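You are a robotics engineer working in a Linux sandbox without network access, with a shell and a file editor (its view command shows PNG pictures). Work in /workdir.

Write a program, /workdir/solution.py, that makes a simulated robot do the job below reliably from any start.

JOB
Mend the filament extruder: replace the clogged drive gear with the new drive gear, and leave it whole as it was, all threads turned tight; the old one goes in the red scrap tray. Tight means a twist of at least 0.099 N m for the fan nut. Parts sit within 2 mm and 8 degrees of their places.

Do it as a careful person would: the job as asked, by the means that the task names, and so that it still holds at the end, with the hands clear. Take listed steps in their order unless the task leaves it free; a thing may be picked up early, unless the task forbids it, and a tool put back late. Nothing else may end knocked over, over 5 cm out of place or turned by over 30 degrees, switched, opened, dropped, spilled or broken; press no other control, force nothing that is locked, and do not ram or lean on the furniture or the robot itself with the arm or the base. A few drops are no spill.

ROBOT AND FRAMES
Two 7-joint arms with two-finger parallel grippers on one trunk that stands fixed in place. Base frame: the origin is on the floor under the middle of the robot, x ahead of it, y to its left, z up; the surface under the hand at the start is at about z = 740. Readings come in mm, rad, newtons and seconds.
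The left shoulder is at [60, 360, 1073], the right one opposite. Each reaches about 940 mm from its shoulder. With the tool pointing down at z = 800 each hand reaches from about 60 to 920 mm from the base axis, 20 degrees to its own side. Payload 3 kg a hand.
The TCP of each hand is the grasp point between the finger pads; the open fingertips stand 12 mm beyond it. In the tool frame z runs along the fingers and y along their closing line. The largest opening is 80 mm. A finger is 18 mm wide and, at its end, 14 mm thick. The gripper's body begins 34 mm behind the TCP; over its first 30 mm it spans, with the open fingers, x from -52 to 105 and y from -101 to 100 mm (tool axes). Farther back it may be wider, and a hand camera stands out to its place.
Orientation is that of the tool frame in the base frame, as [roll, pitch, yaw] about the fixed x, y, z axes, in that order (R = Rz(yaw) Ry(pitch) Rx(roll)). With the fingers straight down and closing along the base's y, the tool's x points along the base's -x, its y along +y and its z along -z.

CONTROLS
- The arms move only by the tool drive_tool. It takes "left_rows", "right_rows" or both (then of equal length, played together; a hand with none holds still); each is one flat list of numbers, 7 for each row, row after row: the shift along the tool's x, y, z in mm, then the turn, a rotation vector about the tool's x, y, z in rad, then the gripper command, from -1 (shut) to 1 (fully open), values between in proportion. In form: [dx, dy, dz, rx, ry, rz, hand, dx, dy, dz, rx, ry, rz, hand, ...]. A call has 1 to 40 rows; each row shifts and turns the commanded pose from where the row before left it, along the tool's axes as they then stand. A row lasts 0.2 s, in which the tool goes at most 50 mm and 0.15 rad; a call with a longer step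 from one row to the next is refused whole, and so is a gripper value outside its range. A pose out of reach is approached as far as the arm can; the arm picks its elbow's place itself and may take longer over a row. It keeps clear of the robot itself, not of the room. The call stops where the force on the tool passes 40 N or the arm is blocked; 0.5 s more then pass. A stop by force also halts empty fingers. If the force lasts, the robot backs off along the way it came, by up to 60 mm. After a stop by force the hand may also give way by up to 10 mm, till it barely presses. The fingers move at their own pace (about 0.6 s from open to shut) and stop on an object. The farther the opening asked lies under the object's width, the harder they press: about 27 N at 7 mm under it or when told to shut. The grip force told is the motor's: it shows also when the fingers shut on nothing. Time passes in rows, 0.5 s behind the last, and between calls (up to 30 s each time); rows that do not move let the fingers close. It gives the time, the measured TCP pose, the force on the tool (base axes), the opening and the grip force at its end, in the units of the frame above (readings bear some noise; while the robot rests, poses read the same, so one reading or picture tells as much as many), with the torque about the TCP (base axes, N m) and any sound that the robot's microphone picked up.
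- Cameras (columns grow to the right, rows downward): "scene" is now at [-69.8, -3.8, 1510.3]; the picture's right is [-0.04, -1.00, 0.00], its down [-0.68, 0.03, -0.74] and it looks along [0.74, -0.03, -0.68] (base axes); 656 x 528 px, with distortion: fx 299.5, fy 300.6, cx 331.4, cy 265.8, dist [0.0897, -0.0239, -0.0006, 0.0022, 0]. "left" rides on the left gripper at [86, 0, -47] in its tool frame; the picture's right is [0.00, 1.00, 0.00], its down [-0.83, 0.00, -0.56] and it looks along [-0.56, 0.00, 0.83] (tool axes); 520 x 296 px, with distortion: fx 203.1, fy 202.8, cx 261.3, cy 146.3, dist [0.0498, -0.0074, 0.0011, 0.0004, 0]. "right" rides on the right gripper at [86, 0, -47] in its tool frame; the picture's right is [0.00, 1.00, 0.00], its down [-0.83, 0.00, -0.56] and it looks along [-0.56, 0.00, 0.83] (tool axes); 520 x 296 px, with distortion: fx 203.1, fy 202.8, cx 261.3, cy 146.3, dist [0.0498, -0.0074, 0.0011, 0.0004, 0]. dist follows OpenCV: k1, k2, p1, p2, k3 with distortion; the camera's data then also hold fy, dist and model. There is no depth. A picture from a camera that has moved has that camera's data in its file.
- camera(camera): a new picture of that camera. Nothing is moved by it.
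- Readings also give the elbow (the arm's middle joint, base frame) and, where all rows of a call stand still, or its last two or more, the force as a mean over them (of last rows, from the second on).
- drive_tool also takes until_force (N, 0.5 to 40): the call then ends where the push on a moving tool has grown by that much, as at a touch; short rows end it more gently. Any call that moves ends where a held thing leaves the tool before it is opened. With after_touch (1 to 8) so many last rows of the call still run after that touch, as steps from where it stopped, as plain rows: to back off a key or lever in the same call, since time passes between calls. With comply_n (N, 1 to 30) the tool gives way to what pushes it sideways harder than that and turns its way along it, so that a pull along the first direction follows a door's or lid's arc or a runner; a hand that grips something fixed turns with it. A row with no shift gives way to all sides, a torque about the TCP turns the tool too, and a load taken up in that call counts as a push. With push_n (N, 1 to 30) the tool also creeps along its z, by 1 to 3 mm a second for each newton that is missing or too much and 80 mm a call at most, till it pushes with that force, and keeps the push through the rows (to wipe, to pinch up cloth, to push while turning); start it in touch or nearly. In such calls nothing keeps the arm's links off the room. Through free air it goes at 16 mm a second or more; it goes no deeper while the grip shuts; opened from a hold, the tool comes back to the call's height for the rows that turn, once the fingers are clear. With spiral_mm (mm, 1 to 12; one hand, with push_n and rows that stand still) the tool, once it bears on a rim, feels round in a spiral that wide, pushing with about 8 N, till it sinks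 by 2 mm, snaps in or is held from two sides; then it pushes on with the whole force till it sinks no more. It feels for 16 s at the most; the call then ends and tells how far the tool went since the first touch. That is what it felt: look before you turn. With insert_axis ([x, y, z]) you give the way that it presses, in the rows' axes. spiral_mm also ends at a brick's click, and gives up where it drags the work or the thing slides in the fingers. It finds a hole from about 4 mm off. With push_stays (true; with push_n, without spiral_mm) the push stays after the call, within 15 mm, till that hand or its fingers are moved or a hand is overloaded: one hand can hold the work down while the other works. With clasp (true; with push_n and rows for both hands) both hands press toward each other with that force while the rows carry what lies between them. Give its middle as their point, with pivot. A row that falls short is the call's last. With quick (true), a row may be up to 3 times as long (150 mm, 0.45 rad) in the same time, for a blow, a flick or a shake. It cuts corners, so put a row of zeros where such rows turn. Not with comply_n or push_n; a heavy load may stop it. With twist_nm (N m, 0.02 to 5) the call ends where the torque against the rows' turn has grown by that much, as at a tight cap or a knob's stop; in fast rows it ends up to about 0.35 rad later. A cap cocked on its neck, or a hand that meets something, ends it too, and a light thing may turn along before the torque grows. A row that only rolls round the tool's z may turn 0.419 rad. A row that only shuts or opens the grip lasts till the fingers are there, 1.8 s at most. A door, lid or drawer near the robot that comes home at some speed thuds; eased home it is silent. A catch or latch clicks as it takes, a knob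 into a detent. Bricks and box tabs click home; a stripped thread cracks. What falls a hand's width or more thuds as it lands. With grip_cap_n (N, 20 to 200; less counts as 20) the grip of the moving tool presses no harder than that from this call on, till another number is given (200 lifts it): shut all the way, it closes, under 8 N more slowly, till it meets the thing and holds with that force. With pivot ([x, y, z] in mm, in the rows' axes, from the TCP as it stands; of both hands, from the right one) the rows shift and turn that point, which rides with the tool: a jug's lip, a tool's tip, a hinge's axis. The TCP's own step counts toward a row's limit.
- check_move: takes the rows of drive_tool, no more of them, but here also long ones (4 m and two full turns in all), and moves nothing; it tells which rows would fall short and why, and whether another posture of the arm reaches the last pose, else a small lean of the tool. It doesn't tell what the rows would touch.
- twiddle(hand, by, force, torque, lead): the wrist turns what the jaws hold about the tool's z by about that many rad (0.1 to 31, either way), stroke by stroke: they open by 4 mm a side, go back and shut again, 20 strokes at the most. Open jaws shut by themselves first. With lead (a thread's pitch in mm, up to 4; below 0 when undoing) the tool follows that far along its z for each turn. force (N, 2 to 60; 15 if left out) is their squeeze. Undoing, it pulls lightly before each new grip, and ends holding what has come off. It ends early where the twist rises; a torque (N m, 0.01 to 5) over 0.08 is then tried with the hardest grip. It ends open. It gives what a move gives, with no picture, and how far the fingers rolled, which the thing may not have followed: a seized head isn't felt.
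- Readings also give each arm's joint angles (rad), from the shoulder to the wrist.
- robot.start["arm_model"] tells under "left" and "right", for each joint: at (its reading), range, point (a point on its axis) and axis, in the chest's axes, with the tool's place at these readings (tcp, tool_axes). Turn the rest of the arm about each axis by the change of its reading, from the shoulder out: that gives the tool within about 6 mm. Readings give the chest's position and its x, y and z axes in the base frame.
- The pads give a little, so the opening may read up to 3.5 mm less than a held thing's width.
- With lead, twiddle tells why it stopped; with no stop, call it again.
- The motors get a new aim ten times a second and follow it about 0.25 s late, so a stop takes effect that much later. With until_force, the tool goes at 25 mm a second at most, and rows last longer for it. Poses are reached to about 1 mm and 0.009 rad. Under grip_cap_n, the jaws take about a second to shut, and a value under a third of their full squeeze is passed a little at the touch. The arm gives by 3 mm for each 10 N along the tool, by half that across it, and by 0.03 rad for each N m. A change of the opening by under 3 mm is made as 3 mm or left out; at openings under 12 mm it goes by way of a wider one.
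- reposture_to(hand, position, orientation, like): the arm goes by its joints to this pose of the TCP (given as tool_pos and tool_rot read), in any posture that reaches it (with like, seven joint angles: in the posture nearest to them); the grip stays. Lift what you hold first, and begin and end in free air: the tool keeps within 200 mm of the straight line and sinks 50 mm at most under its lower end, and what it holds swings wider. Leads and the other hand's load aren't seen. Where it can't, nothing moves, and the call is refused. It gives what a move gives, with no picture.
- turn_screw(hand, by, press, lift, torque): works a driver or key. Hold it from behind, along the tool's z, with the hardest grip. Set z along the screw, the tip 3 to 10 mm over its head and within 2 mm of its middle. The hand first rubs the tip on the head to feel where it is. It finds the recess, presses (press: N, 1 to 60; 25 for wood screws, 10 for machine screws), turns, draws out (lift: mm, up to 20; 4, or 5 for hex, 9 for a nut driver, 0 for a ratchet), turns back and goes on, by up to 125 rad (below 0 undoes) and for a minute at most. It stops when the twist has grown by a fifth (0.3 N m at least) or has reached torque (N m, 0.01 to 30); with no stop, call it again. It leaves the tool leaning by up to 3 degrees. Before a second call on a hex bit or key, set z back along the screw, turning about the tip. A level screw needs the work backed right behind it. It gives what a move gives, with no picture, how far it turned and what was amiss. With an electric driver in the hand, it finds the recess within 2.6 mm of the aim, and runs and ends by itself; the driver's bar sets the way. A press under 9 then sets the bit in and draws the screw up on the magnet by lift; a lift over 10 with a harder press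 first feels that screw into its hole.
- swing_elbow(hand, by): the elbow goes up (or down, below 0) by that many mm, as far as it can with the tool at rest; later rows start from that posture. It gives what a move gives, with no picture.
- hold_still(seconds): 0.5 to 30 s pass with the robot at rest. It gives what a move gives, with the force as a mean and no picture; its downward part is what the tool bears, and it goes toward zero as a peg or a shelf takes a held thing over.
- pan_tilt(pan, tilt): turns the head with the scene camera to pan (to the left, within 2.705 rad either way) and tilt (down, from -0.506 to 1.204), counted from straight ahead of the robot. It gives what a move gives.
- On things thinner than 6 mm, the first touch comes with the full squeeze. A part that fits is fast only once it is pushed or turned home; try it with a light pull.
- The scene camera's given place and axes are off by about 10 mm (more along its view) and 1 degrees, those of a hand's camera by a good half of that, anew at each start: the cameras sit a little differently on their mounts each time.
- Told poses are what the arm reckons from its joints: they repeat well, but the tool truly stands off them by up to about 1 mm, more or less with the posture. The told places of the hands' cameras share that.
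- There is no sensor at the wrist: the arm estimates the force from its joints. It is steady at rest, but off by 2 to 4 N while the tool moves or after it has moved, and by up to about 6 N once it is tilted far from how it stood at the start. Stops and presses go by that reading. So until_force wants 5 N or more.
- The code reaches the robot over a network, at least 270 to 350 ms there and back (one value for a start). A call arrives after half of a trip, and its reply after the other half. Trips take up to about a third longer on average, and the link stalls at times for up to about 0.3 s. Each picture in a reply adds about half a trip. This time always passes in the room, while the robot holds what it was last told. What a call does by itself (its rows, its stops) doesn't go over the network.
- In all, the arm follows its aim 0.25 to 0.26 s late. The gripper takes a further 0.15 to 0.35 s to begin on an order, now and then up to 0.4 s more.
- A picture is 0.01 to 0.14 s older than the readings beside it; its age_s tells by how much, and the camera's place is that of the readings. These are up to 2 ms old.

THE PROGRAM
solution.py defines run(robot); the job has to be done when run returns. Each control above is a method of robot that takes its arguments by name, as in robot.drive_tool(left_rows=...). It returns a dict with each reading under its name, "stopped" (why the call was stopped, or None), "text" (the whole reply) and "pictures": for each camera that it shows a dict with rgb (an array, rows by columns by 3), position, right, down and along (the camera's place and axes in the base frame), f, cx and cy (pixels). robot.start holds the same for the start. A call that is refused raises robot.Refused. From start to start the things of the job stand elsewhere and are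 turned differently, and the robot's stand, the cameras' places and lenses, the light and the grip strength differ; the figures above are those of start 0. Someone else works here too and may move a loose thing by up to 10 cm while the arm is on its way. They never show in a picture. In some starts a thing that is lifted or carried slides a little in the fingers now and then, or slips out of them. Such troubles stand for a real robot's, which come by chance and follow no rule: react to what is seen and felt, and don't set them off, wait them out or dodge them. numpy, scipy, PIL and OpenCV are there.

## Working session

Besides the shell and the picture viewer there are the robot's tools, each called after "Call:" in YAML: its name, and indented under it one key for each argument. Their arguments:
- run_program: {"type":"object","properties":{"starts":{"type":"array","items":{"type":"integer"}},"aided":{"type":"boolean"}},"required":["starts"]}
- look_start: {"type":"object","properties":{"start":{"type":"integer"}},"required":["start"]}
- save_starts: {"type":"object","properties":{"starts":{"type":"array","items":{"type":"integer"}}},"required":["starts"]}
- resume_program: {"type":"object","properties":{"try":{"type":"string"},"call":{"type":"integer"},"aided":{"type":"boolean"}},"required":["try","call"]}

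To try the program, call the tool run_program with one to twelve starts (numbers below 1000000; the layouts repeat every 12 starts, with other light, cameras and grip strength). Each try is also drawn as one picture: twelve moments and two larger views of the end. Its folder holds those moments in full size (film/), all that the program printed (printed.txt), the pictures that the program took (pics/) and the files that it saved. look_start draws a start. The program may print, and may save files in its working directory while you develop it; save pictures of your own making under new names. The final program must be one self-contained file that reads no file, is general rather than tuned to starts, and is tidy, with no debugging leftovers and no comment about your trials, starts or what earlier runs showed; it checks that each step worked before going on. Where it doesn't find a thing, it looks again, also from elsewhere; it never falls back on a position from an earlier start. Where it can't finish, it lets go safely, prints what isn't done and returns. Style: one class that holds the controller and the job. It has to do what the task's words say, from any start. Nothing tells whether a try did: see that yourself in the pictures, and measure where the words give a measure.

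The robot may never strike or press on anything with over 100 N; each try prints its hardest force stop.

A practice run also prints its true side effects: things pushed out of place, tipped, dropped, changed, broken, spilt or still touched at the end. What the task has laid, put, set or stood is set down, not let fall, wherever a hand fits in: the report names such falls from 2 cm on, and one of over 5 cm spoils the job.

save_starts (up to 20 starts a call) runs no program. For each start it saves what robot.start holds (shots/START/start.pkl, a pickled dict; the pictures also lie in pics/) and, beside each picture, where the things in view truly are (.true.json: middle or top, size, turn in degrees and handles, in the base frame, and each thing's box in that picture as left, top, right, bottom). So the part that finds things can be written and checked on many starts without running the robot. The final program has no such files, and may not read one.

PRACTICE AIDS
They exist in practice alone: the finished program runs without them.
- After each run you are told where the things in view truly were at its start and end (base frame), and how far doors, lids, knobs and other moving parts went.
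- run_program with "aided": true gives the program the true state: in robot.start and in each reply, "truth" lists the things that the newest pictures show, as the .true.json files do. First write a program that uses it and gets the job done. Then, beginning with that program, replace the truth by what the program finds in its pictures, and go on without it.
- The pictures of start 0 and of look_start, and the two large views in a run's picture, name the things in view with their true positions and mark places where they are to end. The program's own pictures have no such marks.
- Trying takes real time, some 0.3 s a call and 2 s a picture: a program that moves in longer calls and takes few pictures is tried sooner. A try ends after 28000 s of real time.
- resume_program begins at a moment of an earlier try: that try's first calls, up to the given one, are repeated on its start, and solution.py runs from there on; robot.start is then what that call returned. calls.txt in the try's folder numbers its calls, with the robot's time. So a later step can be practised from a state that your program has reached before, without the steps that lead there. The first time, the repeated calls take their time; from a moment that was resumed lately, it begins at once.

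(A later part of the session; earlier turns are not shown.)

Call:
run_program:
  starts: [31,32,33,34,35,36,37,38,39,40,41,42]
  aided: true

```text
start 31: the program ran to its end; ended at 1213 s after 431 calls; force stops 0; side effects: none; picture: runs/019_start31/film.png
truly, at the start (base frame, mm): new drive gear middle [674.0, -184.0, 758.0], turned -147.0 degrees; heat sink middle [715.0, 30.0, 816.0], turned -90.0 degrees; nylon spacer middle [730.0, 14.0, 827.0], turned -90.0 degrees; nylon spacer middle [699.0, 45.0, 827.0], turned -90.0 degrees; cooling fan middle [715.0, 30.0, 837.0], turned -90.0 degrees; fan guard middle [715.0, 30.0, 844.0], turned -90.0 degrees; fan nut middle [730.0, 14.0, 853.0], turned -90.0 degrees; fan nut middle [699.0, 45.0, 853.0], turned -90.0 degrees; clogged drive gear middle [715.0, 30.0, 799.0], turned -90.0 degrees; red scrap tray top [785.0, -150.0, 752.0], turned -90.0 degrees; scrap tray middle [785.0, -150.0, 759.0], turned -90.0 degrees; extruder motor middle [690.0, 19.0, 801.0], turned -90.0 degrees; teal kit board middle [755.0, 30.0, 762.0], turned -90.0 degrees
truly, at the end (base frame, mm): new drive gear middle [714.0, 30.0, 798.0], turned -107.0 degrees; heat sink middle [631.0, 148.0, 753.0], turned -67.0 degrees; nylon spacer middle [672.0, 209.0, 753.0], turned -90.0 degrees; nylon spacer middle [633.0, 210.0, 753.0], turned -90.0 degrees; cooling fan middle [744.0, 251.0, 753.0], turned -90.0 degrees; fan guard middle [731.0, 170.0, 750.0], turned -90.0 degrees; fan nut middle [682.0, 251.0, 754.0], turned -140.0 degrees; fan nut middle [631.0, 251.0, 754.0], turned -168.0 degrees; clogged drive gear middle [783.0, -151.0, 762.0], turned -51.0 degrees; red scrap tray top [784.0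, -150.0, 752.0], turned -90.0 degrees
fan guard: it slipped out of the fingers
clogged gear: it slipped out of the fingers
new gear: it is not seen to sit right down in its place
heat sink: the heat sink is not where it was
heat sink: the heat sink is not where it was
heat sink: the heat sink is not where it was
heat sink: the heat sink is not where it was
heat sink: the heat sink is not where it was
heat sink: the heat sink is not where it was
heat sink: the heat sink is not where it was
heat sink: the heat sink is not where it was
Giving up: the heat sink keeps failing. Not done: put on heat sink, put on spacer, put on spacer, put on fan, put on fan guard, put on fan nut, put on fan nut.

start 32: the program ran to its end; ended at 2718 s after 823 calls; force stops 0; side effects: none; picture: runs/019_start32/film.png
truly, at the start (base frame, mm): new drive gear middle [659.0, 100.0, 758.0], turned -73.0 degrees; heat sink middle [715.0, 30.0, 816.0], turned -90.0 degrees; nylon spacer middle [699.0, 45.0, 827.0], turned -90.0 degrees; cooling fan middle [715.0, 30.0, 837.0], turned -90.0 degrees; fan guard middle [715.0, 30.0, 844.0], turned -90.0 degrees; fan nut middle [730.0, 14.0, 853.0], turned -90.0 degrees; fan nut middle [699.0, 45.0, 853.0], turned -90.0 degrees; red scrap tray top [794.0, -92.0, 752.0], turned 70.0 degrees; extruder motor middle [690.0, 19.0, 801.0], turned -90.0 degrees; teal kit board middle [755.0, 30.0, 762.0], turned -90.0 degrees; scrap tray middle [794.0, -92.0, 759.0], turned 70.0 degrees
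truly, at the end (base frame, mm): new drive gear middle [714.0, 30.0, 798.0], turned -103.0 degrees; heat sink middle [714.0, 30.0, 816.0], turned -90.0 degrees; nylon spacer middle [730.0, 14.0, 827.0], turned -88.0 degrees; nylon spacer middle [698.0, 45.0, 827.0], turned -89.0 degrees; cooling fan middle [714.0, 30.0, 837.0], turned 0.0 degrees; fan guard middle [714.0, 29.0, 844.0], turned -90.0 degrees; fan nut middle [729.0, 14.0, 853.0], turned 118.0 degrees; fan nut middle [698.0, 45.0, 853.0], turned -31.0 degrees; clogged drive gear middle [793.0, -92.0, 762.0], turned -136.0 degrees; red scrap tray top [792.0, -92.0, 752.0], turned 70.0 degrees
fan nut: it slipped out of the fingers
fan: the fan nut was moved and may be in the way
fan nut: it slipped out of the fingers
heat sink: it slipped out of the fingers
heat sink: the heat sink is not where it was
heat sink: the heat sink is nowhere to be seen
heat sink: the heat sink is not where it was
fan nut: it slipped out of the fingers
The extruder is mended.

start 33: the program ran to its end; ended at 641 s after 291 calls; force stops 0; side effects: ext worn was dropped, not set down; picture: runs/019_start33/film.png
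truly, at the start (base frame, mm): new drive gear middle [621.0, -3.0, 758.0], turned 160.0 degrees; heat sink middle [715.0, 130.0, 816.0], turned -90.0 degrees; nylon spacer middle [730.0, 114.0, 827.0], turned -90.0 degrees; nylon spacer middle [699.0, 145.0, 827.0], turned -90.0 degrees; cooling fan middle [715.0, 130.0, 837.0], turned -90.0 degrees; fan guard middle [715.0, 130.0, 844.0], turned -90.0 degrees; fan nut middle [730.0, 114.0, 853.0], turned -90.0 degrees; fan nut middle [699.0, 145.0, 853.0], turned -90.0 degrees; clogged drive gear middle [715.0, 130.0, 799.0], turned -90.0 degrees; red scrap tray top [736.0, -22.0, 752.0], turned 92.0 degrees; scrap tray middle [736.0, -22.0, 759.0], turned 92.0 degrees; extruder motor middle [690.0, 119.0, 801.0], turned -90.0 degrees; teal kit board middle [755.0, 130.0, 762.0], turned -90.0 degrees
truly, at the end (base frame, mm): new drive gear middle [622.0, -4.0, 758.0], turned 160.0 degrees; heat sink middle [637.0, -61.0, 753.0], turned -90.0 degrees; nylon spacer middle [726.0, 286.0, 753.0], turned -88.0 degrees; nylon spacer middle [718.0, 235.0, 753.0], turned -91.0 degrees; cooling fan middle [667.0, 285.0, 753.0], turned -89.0 degrees; fan guard middle [747.0, 350.0, 750.0], turned -89.0 degrees; fan nut middle [687.0, 349.0, 754.0], turned 96.0 degrees; fan nut middle [637.0, 338.0, 754.0], turned 177.0 degrees; clogged drive gear middle [723.0, 92.0, 758.0], turned -104.0 degrees; red scrap tray top [737.0, -23.0, 752.0], turned 93.0 degrees
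fan nut: it slipped out of the fingers
spacer: it slipped out of the fingers
spacer: the spacer is not where it was
clogged gear: it slipped out of the fingers
clogged gear: no hand can take it as it lies
clogged gear: no hand can take it as it lies
clogged gear: no hand can take it as it lies
clogged gear: no hand can take it as it lies
clogged gear: no hand can take it as it lies
clogged gear: no hand can take it as it lies
clogged gear: no hand can take it as it lies
Giving up: the clogged gear keeps failing. Not done: scrap clogged gear, put on new gear, put on heat sink, put on spacer, put on spacer, put on fan, put on fan guard, put on fan nut, put on fan nut.

start 34: the program ran to its end; ended at 979 s after 453 calls; force stops 0; side effects: none; picture: runs/019_start34/film.png
truly, at the start (base frame, mm): new drive gear middle [566.0, -53.0, 758.0], turned -118.0 degrees; heat sink middle [665.0, 30.0, 816.0], turned -90.0 degrees; nylon spacer middle [680.0, 14.0, 827.0], turned -90.0 degrees; nylon spacer middle [649.0, 45.0, 827.0], turned -90.0 degrees; cooling fan middle [665.0, 30.0, 837.0], turned -90.0 degrees; fan guard middle [665.0, 30.0, 844.0], turned -90.0 degrees; fan nut middle [680.0, 14.0, 853.0], turned -90.0 degrees; fan nut middle [649.0, 45.0, 853.0], turned -90.0 degrees; red scrap tray top [727.0, -100.0, 752.0], turned 165.0 degrees; scrap tray middle [727.0, -100.0, 759.0], turned 165.0 degrees; extruder motor middle [640.0, 19.0, 801.0], turned -90.0 degrees; teal kit board middle [705.0, 30.0, 762.0], turned -90.0 degrees
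truly, at the end (base frame, mm): new drive gear middle [664.0, 30.0, 798.0], turned -67.0 degrees; heat sink middle [664.0, 30.0, 816.0], turned -90.0 degrees; nylon spacer middle [680.0, 14.0, 827.0], turned -104.0 degrees; nylon spacer middle [649.0, 64.0, 753.0], turned -91.0 degrees; cooling fan middle [587.0, 189.0, 753.0], turned -90.0 degrees; fan guard middle [694.0, 250.0, 750.0], turned -90.0 degrees; fan nut middle [638.0, 252.0, 754.0], turned 104.0 degrees; fan nut middle [588.0, 252.0, 754.0], turned 171.0 degrees; clogged drive gear middle [708.0, -97.0, 762.0], turned -67.0 degrees; red scrap tray top [726.0, -101.0, 752.0], turned 165.0 degrees
spacer: it slipped out of the fingers
heat sink: the heat sink is not where it was
spacer: it did not go on as it was held
spacer: the spacer is not where it was
spacer: it slipped out of the fingers
spacer: no hand can take it as it lies
spacer: no hand can take it as it lies
spacer: no hand can take it as it lies
spacer: no hand can take it as it lies
spacer: no hand can take it as it lies
spacer: no hand can take it as it lies
spacer: no hand can take it as it lies
spacer: no hand can take it as it lies
Giving up: the spacer keeps failing. Not done: put on spacer, put on fan, put on fan guard, put on fan nut, put on fan nut.

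start 35: the program crashed; ended at 192 s after 88 calls; force stops 0; side effects: none; picture: runs/019_start35/film.png
truly, at the start (base frame, mm): new drive gear middle [637.0, 73.0, 758.0], turned -43.0 degrees; heat sink middle [715.0, 180.0, 816.0], turned -90.0 degrees; nylon spacer middle [699.0, 195.0, 827.0], turned -90.0 degrees; cooling fan middle [715.0, 180.0, 837.0], turned -90.0 degrees; fan guard middle [715.0, 180.0, 844.0], turned -90.0 degrees; fan nut middle [730.0, 164.0, 853.0], turned -90.0 degrees; fan nut middle [699.0, 195.0, 853.0], turned -90.0 degrees; red scrap tray top [744.0, -21.0, 752.0], turned -45.0 degrees; extruder motor middle [690.0, 169.0, 801.0], turned -90.0 degrees; teal kit board middle [755.0, 180.0, 762.0], turned -90.0 degrees
truly, at the end (base frame, mm): new drive gear middle [633.0, 70.0, 758.0], turned -42.0 degrees; heat sink middle [710.0, 178.0, 817.0], turned -90.0 degrees; cooling fan middle [710.0, 178.0, 837.0], turned -90.0 degrees; fan guard middle [710.0, 178.0, 844.0], turned -90.0 degrees; fan nut middle [627.0, 398.0, 754.0], turned 72.0 degrees; red scrap tray top [741.0, -23.0, 752.0], turned -45.0 degrees; extruder motor middle [685.0, 166.0, 801.0], turned -90.0 degrees; teal kit board middle [750.0, 178.0, 762.0], turned -90.0 degrees; band t-shirt middle [1026.0, 300.0, 775.0], its own corners (two of the hem, then the upper outer ends) [[945.0, 305.0, 742.0], [1021.0, 323.0, 741.0], [1042.0, 202.0, 741.0], [965.0, 373.0, 743.0]], the middle of its top edge [1118.0, 248.0, 742.0], 17% lying open; scrap tray middle [741.0, -23.0, 759.0], turned -45.0 degrees
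Traceback (most recent call last):
  File "solution.py", line 1351, in run
    try: (_experiment(m) if '_experiment' in globals() else m.run())
                                                            ~~~~~^^
  File "solution.py", line 1233, in run
    self.attempt(step, part)
    ~~~~~~~~~~~~^^^^^^^^^^^^
  File "solution.py", line 1347, in attempt
    return super().attempt(step, part)
           ~~~~~~~~~~~~~~~^^^^^^^^^^^^
  File "solution.py", line 1216, in attempt
    step(part)
    ~~~~^^^^^^
  File "solution.py", line 1141, in take_off
    self.set_down(self.free_spot(self.worker))
    ~~~~~~~~~~~~~^^^^^^^^^^^^^^^^^^^^^^^^^^^^^
  File "solution.py", line 1069, in set_down
    self.confirm(part, 4)
    ~~~~~~~~~~~~^^^^^^^^^
  File "solution.py", line 888, in confirm
    fit = guess if threaded(part) else self.sight(part, guess, view, span)
                   ~~~~~~~~^^^^^^
  File "solution.py", line 531, in threaded
    return bool(part.seat) and np.array_equal(part.at.pos[:2], part.seat.pos[:2])
                                              ^^^^^^^^^^^
AttributeError: 'NoneType' object has no attribute 'pos'

start 36: the program ran to its end; ended at 1411 s after 639 calls; force stops 0; side effects: none; picture: runs/019_start36/film.png
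truly, at the start (base frame, mm): new drive gear middle [662.0, 105.0, 758.0], turned -27.0 degrees; heat sink middle [765.0, 130.0, 816.0], turned -90.0 degrees; nylon spacer middle [780.0, 114.0, 827.0], turned -90.0 degrees; nylon spacer middle [749.0, 145.0, 827.0], turned -90.0 degrees; cooling fan middle [765.0, 130.0, 837.0], turned -90.0 degrees; fan guard middle [765.0, 130.0, 844.0], turned -90.0 degrees; fan nut middle [780.0, 114.0, 853.0], turned -90.0 degrees; fan nut middle [749.0, 145.0, 853.0], turned -90.0 degrees; red scrap tray top [809.0, -56.0, 752.0], turned 110.0 degrees; scrap tray middle [809.0, -56.0, 759.0], turned 110.0 degrees; extruder motor middle [740.0, 119.0, 801.0], turned -90.0 degrees
truly, at the end (base frame, mm): new drive gear middle [764.0, 130.0, 798.0], turned 39.0 degrees; heat sink middle [764.0, 130.0, 816.0], turned 90.0 degrees; nylon spacer middle [779.0, 115.0, 827.0], turned 64.0 degrees; nylon spacer middle [748.0, 146.0, 827.0], turned 68.0 degrees; cooling fan middle [763.0, 130.0, 837.0], turned -91.0 degrees; fan guard middle [764.0, 130.0, 844.0], turned -90.0 degrees; fan nut middle [779.0, 114.0, 853.0], turned -1.0 degrees; fan nut middle [748.0, 145.0, 853.0], turned -36.0 degrees; clogged drive gear middle [800.0, -61.0, 762.0], turned 136.0 degrees; red scrap tray top [808.0, -56.0, 752.0], turned 110.0 degrees
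spacer: it slipped out of the fingers
heat sink: it slipped out of the fingers
new gear: it is not seen to sit right down in its place
spacer: it slipped out of the fingers
spacer: it slipped out of the fingers
fan nut: the fan nut is not where it was
The extruder is mended.

start 37: the program crashed; ended at 565 s after 259 calls; force stops 0; side effects: none; picture: runs/019_start37/film.png
truly, at the start (base frame, mm): new drive gear middle [735.0, 122.0, 758.0], turned 157.0 degrees; heat sink middle [765.0, 30.0, 816.0], turned -90.0 degrees; nylon spacer middle [749.0, 45.0, 827.0], turned -90.0 degrees; cooling fan middle [765.0, 30.0, 837.0], turned -90.0 degrees; fan guard middle [765.0, 30.0, 844.0], turned -90.0 degrees; fan nut middle [780.0, 14.0, 853.0], turned -90.0 degrees; fan nut middle [749.0, 45.0, 853.0], turned -90.0 degrees; red scrap tray top [769.0, -177.0, 752.0], turned -134.0 degrees; scrap tray middle [769.0, -177.0, 759.0], turned -134.0 degrees
truly, at the end (base frame, mm): new drive gear middle [729.0, 130.0, 758.0], turned 178.0 degrees; heat sink middle [684.0, 180.0, 753.0], turned -90.0 degrees; cooling fan middle [756.0, 270.0, 753.0], turned -90.0 degrees; fan guard middle [684.0, 251.0, 750.0], turned -90.0 degrees; clogged drive gear middle [719.0, -47.0, 758.0], turned -145.0 degrees; red scrap tray top [768.0, -178.0, 752.0], turned -134.0 degrees; scrap tray middle [768.0, -178.0, 759.0], turned -134.0 degrees; extruder motor middle [739.0, 18.0, 801.0], turned -90.0 degrees; teal kit board middle [804.0, 29.0, 762.0], turned -90.0 degrees; extruder leaflet middle [1071.0, -201.0, 873.0], turned -90.0 degrees
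fan nut: it slipped out of the fingers
fan nut: it slipped out of the fingers
fan: it slipped out of the fingers
Traceback (most recent call last):
  File "solution.py", line 1351, in run
    try: (_experiment(m) if '_experiment' in globals() else m.run())
                                                            ~~~~~^^
  File "solution.py", line 1233, in run
    self.attempt(step, part)
    ~~~~~~~~~~~~^^^^^^^^^^^^
  File "solution.py", line 1347, in attempt
    return super().attempt(step, part)
           ~~~~~~~~~~~~~~~^^^^^^^^^^^^
  File "solution.py", line 1216, in attempt
    step(part)
    ~~~~^^^^^^
  File "solution.py", line 1157, in scrap
    self.fetch(part, arm)
    ~~~~~~~~~~^^^^^^^^^^^
  File "solution.py", line 1111, in fetch
    self.take_loose(part, arm)
    ~~~~~~~~~~~~~~~^^^^^^^^^^^
  File "solution.py", line 1092, in take_loose
    return self.pick(each, *way[1:])
           ~~~~~~~~~^^^^^^^^^^^^^^^^
  File "solution.py", line 1338, in pick
    return super().pick(part, pose, grip)
           ~~~~~~~~~~~~^^^^^^^^^^^^^^^^^^
  File "solution.py", line 976, in pick
    self.approach(part, pose, grip)
    ~~~~~~~~~~~~~^^^^^^^^^^^^^^^^^^
  File "solution.py", line 950, in approach
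    self.confirm(part, 6)
    ~~~~~~~~~~~~^^^^^^^^^
  File "solution.py", line 888, in confirm
    fit = guess if threaded(part) else self.sight(part, guess, view, span)
                   ~~~~~~~~^^^^^^
  File "solution.py", line 531, in threaded
    return bool(part.seat) and np.array_equal(part.at.pos[:2], part.seat.pos[:2])
                                              ^^^^^^^^^^^
AttributeError: 'NoneType' object has no attribute 'pos'

start 38: the program ran to its end; ended at 1336 s after 565 calls; force stops 0; side effects: none; picture: runs/019_start38/film.png
truly, at the start (base frame, mm): new drive gear middle [616.0, -11.0, 758.0], turned -48.0 degrees; heat sink middle [715.0, -20.0, 816.0], turned -90.0 degrees; nylon spacer middle [730.0, -36.0, 827.0], turned -90.0 degrees; nylon spacer middle [699.0, -5.0, 827.0], turned -90.0 degrees; cooling fan middle [715.0, -20.0, 837.0], turned -90.0 degrees; fan guard middle [715.0, -20.0, 844.0], turned -90.0 degrees; fan nut middle [730.0, -36.0, 853.0], turned -90.0 degrees; fan nut middle [699.0, -5.0, 853.0], turned -90.0 degrees; red scrap tray top [706.0, -225.0, 752.0], turned -152.0 degrees; scrap tray middle [706.0, -225.0, 759.0], turned -152.0 degrees; extruder motor middle [690.0, -31.0, 801.0], turned -90.0 degrees; teal kit board middle [755.0, -20.0, 762.0], turned -90.0 degrees
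truly, at the end (base frame, mm): new drive gear middle [713.0, -20.0, 798.0], turned -48.0 degrees; heat sink middle [713.0, -20.0, 816.0], turned 90.0 degrees; nylon spacer middle [729.0, -36.0, 827.0], turned -91.0 degrees; nylon spacer middle [697.0, -5.0, 827.0], turned -90.0 degrees; cooling fan middle [713.0, -20.0, 837.0], turned -90.0 degrees; fan guard middle [713.0, -20.0, 844.0], turned -90.0 degrees; fan nut middle [728.0, -36.0, 853.0], turned 12.0 degrees; fan nut middle [697.0, -5.0, 853.0], turned 47.0 degrees; clogged drive gear middle [706.0, -225.0, 762.0], turned -129.0 degrees; red scrap tray top [704.0, -225.0, 752.0], turned -152.0 degrees; scrap tray middle [704.0, -225.0, 759.0], turned -152.0 degrees
fan nut: it slipped out of the fingers
fan: it slipped out of the fingers
heat sink: it slipped out of the fingers
clogged gear: it slipped out of the fingers
new gear: it is not seen to sit right down in its place
heat sink: the heat sink is not where it was
heat sink: it slipped out of the fingers
The extruder is mended.

start 39: the program ran to its end; ended at 695 s after 298 calls; force stops 0; side effects: none; picture: runs/019_start39/film.png
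truly, at the start (base frame, mm): new drive gear middle [664.0, -64.0, 758.0], turned -164.0 degrees; heat sink middle [715.0, 30.0, 816.0], turned -90.0 degrees; nylon spacer middle [730.0, 14.0, 827.0], turned -90.0 degrees; nylon spacer middle [699.0, 45.0, 827.0], turned -90.0 degrees; cooling fan middle [715.0, 30.0, 837.0], turned -90.0 degrees; fan guard middle [715.0, 30.0, 844.0], turned -90.0 degrees; fan nut middle [730.0, 14.0, 853.0], turned -90.0 degrees; fan nut middle [699.0, 45.0, 853.0], turned -90.0 degrees; red scrap tray top [746.0, -99.0, 752.0], turned -125.0 degrees; scrap tray middle [746.0, -99.0, 759.0], turned -125.0 degrees; extruder motor middle [690.0, 19.0, 801.0], turned -90.0 degrees; teal kit board middle [755.0, 30.0, 762.0], turned -90.0 degrees
truly, at the end (base frame, mm): new drive gear middle [663.0, -64.0, 758.0], turned -164.0 degrees; heat sink middle [754.0, 179.0, 753.0], turned -90.0 degrees; nylon spacer middle [694.0, 199.0, 753.0], turned -90.0 degrees; nylon spacer middle [654.0, 209.0, 753.0], turned -90.0 degrees; cooling fan middle [679.0, 101.0, 753.0], turned -90.0 degrees; fan guard middle [744.0, 250.0, 750.0], turned -89.0 degrees; fan nut middle [684.0, 250.0, 754.0], turned 61.0 degrees; fan nut middle [634.0, 250.0, 754.0], turned -169.0 degrees; clogged drive gear middle [760.0, -88.0, 758.0], turned -135.0 degrees; red scrap tray top [746.0, -100.0, 752.0], turned -125.0 degrees
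fan: it slipped out of the fingers
clogged gear: it slipped out of the fingers
clogged gear: no hand can take it as it lies
clogged gear: no hand can take it as it lies
clogged gear: no hand can take it as it lies
clogged gear: no hand can take it as it lies
clogged gear: no hand can take it as it lies
clogged gear: no hand can take it as it lies
clogged gear: no hand can take it as it lies
Giving up: the clogged gear keeps failing. Not done: scrap clogged gear, put on new gear, put on heat sink, put on spacer, put on spacer, put on fan, put on fan guard, put on fan nut, put on fan nut.

start 40: the program ran to its end; ended at 957 s after 479 calls; force stops 0; side effects: none; picture: runs/019_start40/film.png
truly, at the start (base frame, mm): new drive gear middle [566.0, -12.0, 758.0], turned -110.0 degrees; heat sink middle [665.0, 130.0, 816.0], turned -90.0 degrees; nylon spacer middle [680.0, 114.0, 827.0], turned -90.0 degrees; nylon spacer middle [649.0, 145.0, 827.0], turned -90.0 degrees; cooling fan middle [665.0, 130.0, 837.0], turned -90.0 degrees; fan guard middle [665.0, 130.0, 844.0], turned -90.0 degrees; fan nut middle [680.0, 114.0, 853.0], turned -90.0 degrees; fan nut middle [649.0, 145.0, 853.0], turned -90.0 degrees; red scrap tray top [664.0, -77.0, 752.0], turned 52.0 degrees; scrap tray middle [664.0, -77.0, 759.0], turned 52.0 degrees; extruder leaflet middle [976.0, -127.0, 873.0], turned -91.0 degrees; extruder motor middle [640.0, 119.0, 801.0], turned -90.0 degrees
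truly, at the end (base frame, mm): heat sink middle [662.0, 130.0, 816.0], turned -90.0 degrees; nylon spacer middle [647.0, 145.0, 827.0], turned -90.0 degrees; cooling fan middle [662.0, 130.0, 837.0], turned -90.0 degrees; fan guard middle [663.0, 129.0, 844.0], turned -90.0 degrees; fan nut middle [678.0, 114.0, 853.0], turned -142.0 degrees; fan nut middle [647.0, 145.0, 853.0], turned -82.0 degrees; clogged drive gear middle [662.0, -77.0, 762.0], turned -135.0 degrees; red scrap tray top [662.0, -77.0, 752.0], turned 52.0 degrees; extruder motor middle [637.0, 119.0, 801.0], turned -90.0 degrees
fan nut: it slipped out of the fingers
spacer: it slipped out of the fingers
new gear: it is not seen to sit right down in its place
The extruder is mended.

start 41: the program ran to its end; ended at 3503 s after 1487 calls; force stops 0; side effects: none; picture: runs/019_start41/film.png
truly, at the start (base frame, mm): new drive gear middle [648.0, -102.0, 758.0], turned 151.0 degrees; heat sink middle [715.0, 80.0, 816.0], turned -90.0 degrees; nylon spacer middle [699.0, 95.0, 827.0], turned -90.0 degrees; cooling fan middle [715.0, 80.0, 837.0], turned -90.0 degrees; fan guard middle [715.0, 80.0, 844.0], turned -90.0 degrees; fan nut middle [730.0, 64.0, 853.0], turned -90.0 degrees; fan nut middle [699.0, 95.0, 853.0], turned -90.0 degrees; red scrap tray top [785.0, -100.0, 752.0], turned -90.0 degrees; extruder motor middle [690.0, 69.0, 801.0], turned -90.0 degrees; scrap tray middle [785.0, -100.0, 759.0], turned -90.0 degrees
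truly, at the end (base frame, mm): new drive gear middle [715.0, 80.0, 798.0], turned 175.0 degrees; heat sink middle [714.0, 80.0, 816.0], turned 90.0 degrees; nylon spacer middle [730.0, 64.0, 827.0], turned -89.0 degrees; nylon spacer middle [699.0, 96.0, 827.0], turned -89.0 degrees; cooling fan middle [714.0, 80.0, 837.0], turned 90.0 degrees; fan guard middle [744.0, 300.0, 750.0], turned -23.0 degrees; fan nut middle [684.0, 301.0, 754.0], turned -160.0 degrees; fan nut middle [634.0, 302.0, 754.0], turned 176.0 degrees; clogged drive gear middle [785.0, -100.0, 762.0], turned -136.0 degrees; red scrap tray top [785.0, -100.0, 752.0], turned -90.0 degrees
fan guard: it slipped out of the fingers
fan: it slipped out of the fingers
new gear: it did not go on as it was held
heat sink: the heat sink is not where it was
fan guard: it does not come to hand
fan guard: it does not come to hand
fan guard: it does not come to hand
fan guard: it does not come to hand
fan guard: it does not come to hand
fan guard: it does not come to hand
fan guard: it does not come to hand
fan guard: it does not come to hand
Giving up: the fan guard keeps failing. Not done: put on fan guard, put on fan nut, put on fan nut.

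start 42: the program ran to its end; ended at 1213 s after 565 calls; force stops 0; side effects: none; picture: runs/019_start42/film.png
truly, at the start (base frame, mm): new drive gear middle [620.0, -147.0, 758.0], turned 153.0 degrees; heat sink middle [715.0, 30.0, 816.0], turned -90.0 degrees; nylon spacer middle [730.0, 14.0, 827.0], turned -90.0 degrees; nylon spacer middle [699.0, 45.0, 827.0], turned -90.0 degrees; cooling fan middle [715.0, 30.0, 837.0], turned -90.0 degrees; fan guard middle [715.0, 30.0, 844.0], turned -90.0 degrees; fan nut middle [730.0, 14.0, 853.0], turned -90.0 degrees; fan nut middle [699.0, 45.0, 853.0], turned -90.0 degrees; red scrap tray top [825.0, 21.0, 752.0], turned -65.0 degrees; extruder motor middle [690.0, 19.0, 801.0], turned -90.0 degrees
truly, at the end (base frame, mm): new drive gear middle [713.0, 30.0, 798.0], turned -157.0 degrees; heat sink middle [713.0, 30.0, 816.0], turned -90.0 degrees; nylon spacer middle [729.0, 15.0, 827.0], turned -89.0 degrees; nylon spacer middle [698.0, 45.0, 827.0], turned -90.0 degrees; cooling fan middle [713.0, 30.0, 837.0], turned -90.0 degrees; fan guard middle [714.0, 30.0, 844.0], turned -90.0 degrees; fan nut middle [729.0, 15.0, 853.0], turned -71.0 degrees; fan nut middle [698.0, 46.0, 853.0], turned -31.0 degrees; clogged drive gear middle [827.0, 19.0, 762.0], turned 178.0 degrees; red scrap tray top [823.0, 21.0, 752.0], turned -65.0 degrees
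heat sink: it slipped out of the fingers
new gear: it slipped out of the fingers
heat sink: the heat sink is not where it was
spacer: it slipped out of the fingers
spacer: it slipped out of the fingers
The extruder is mended.
```

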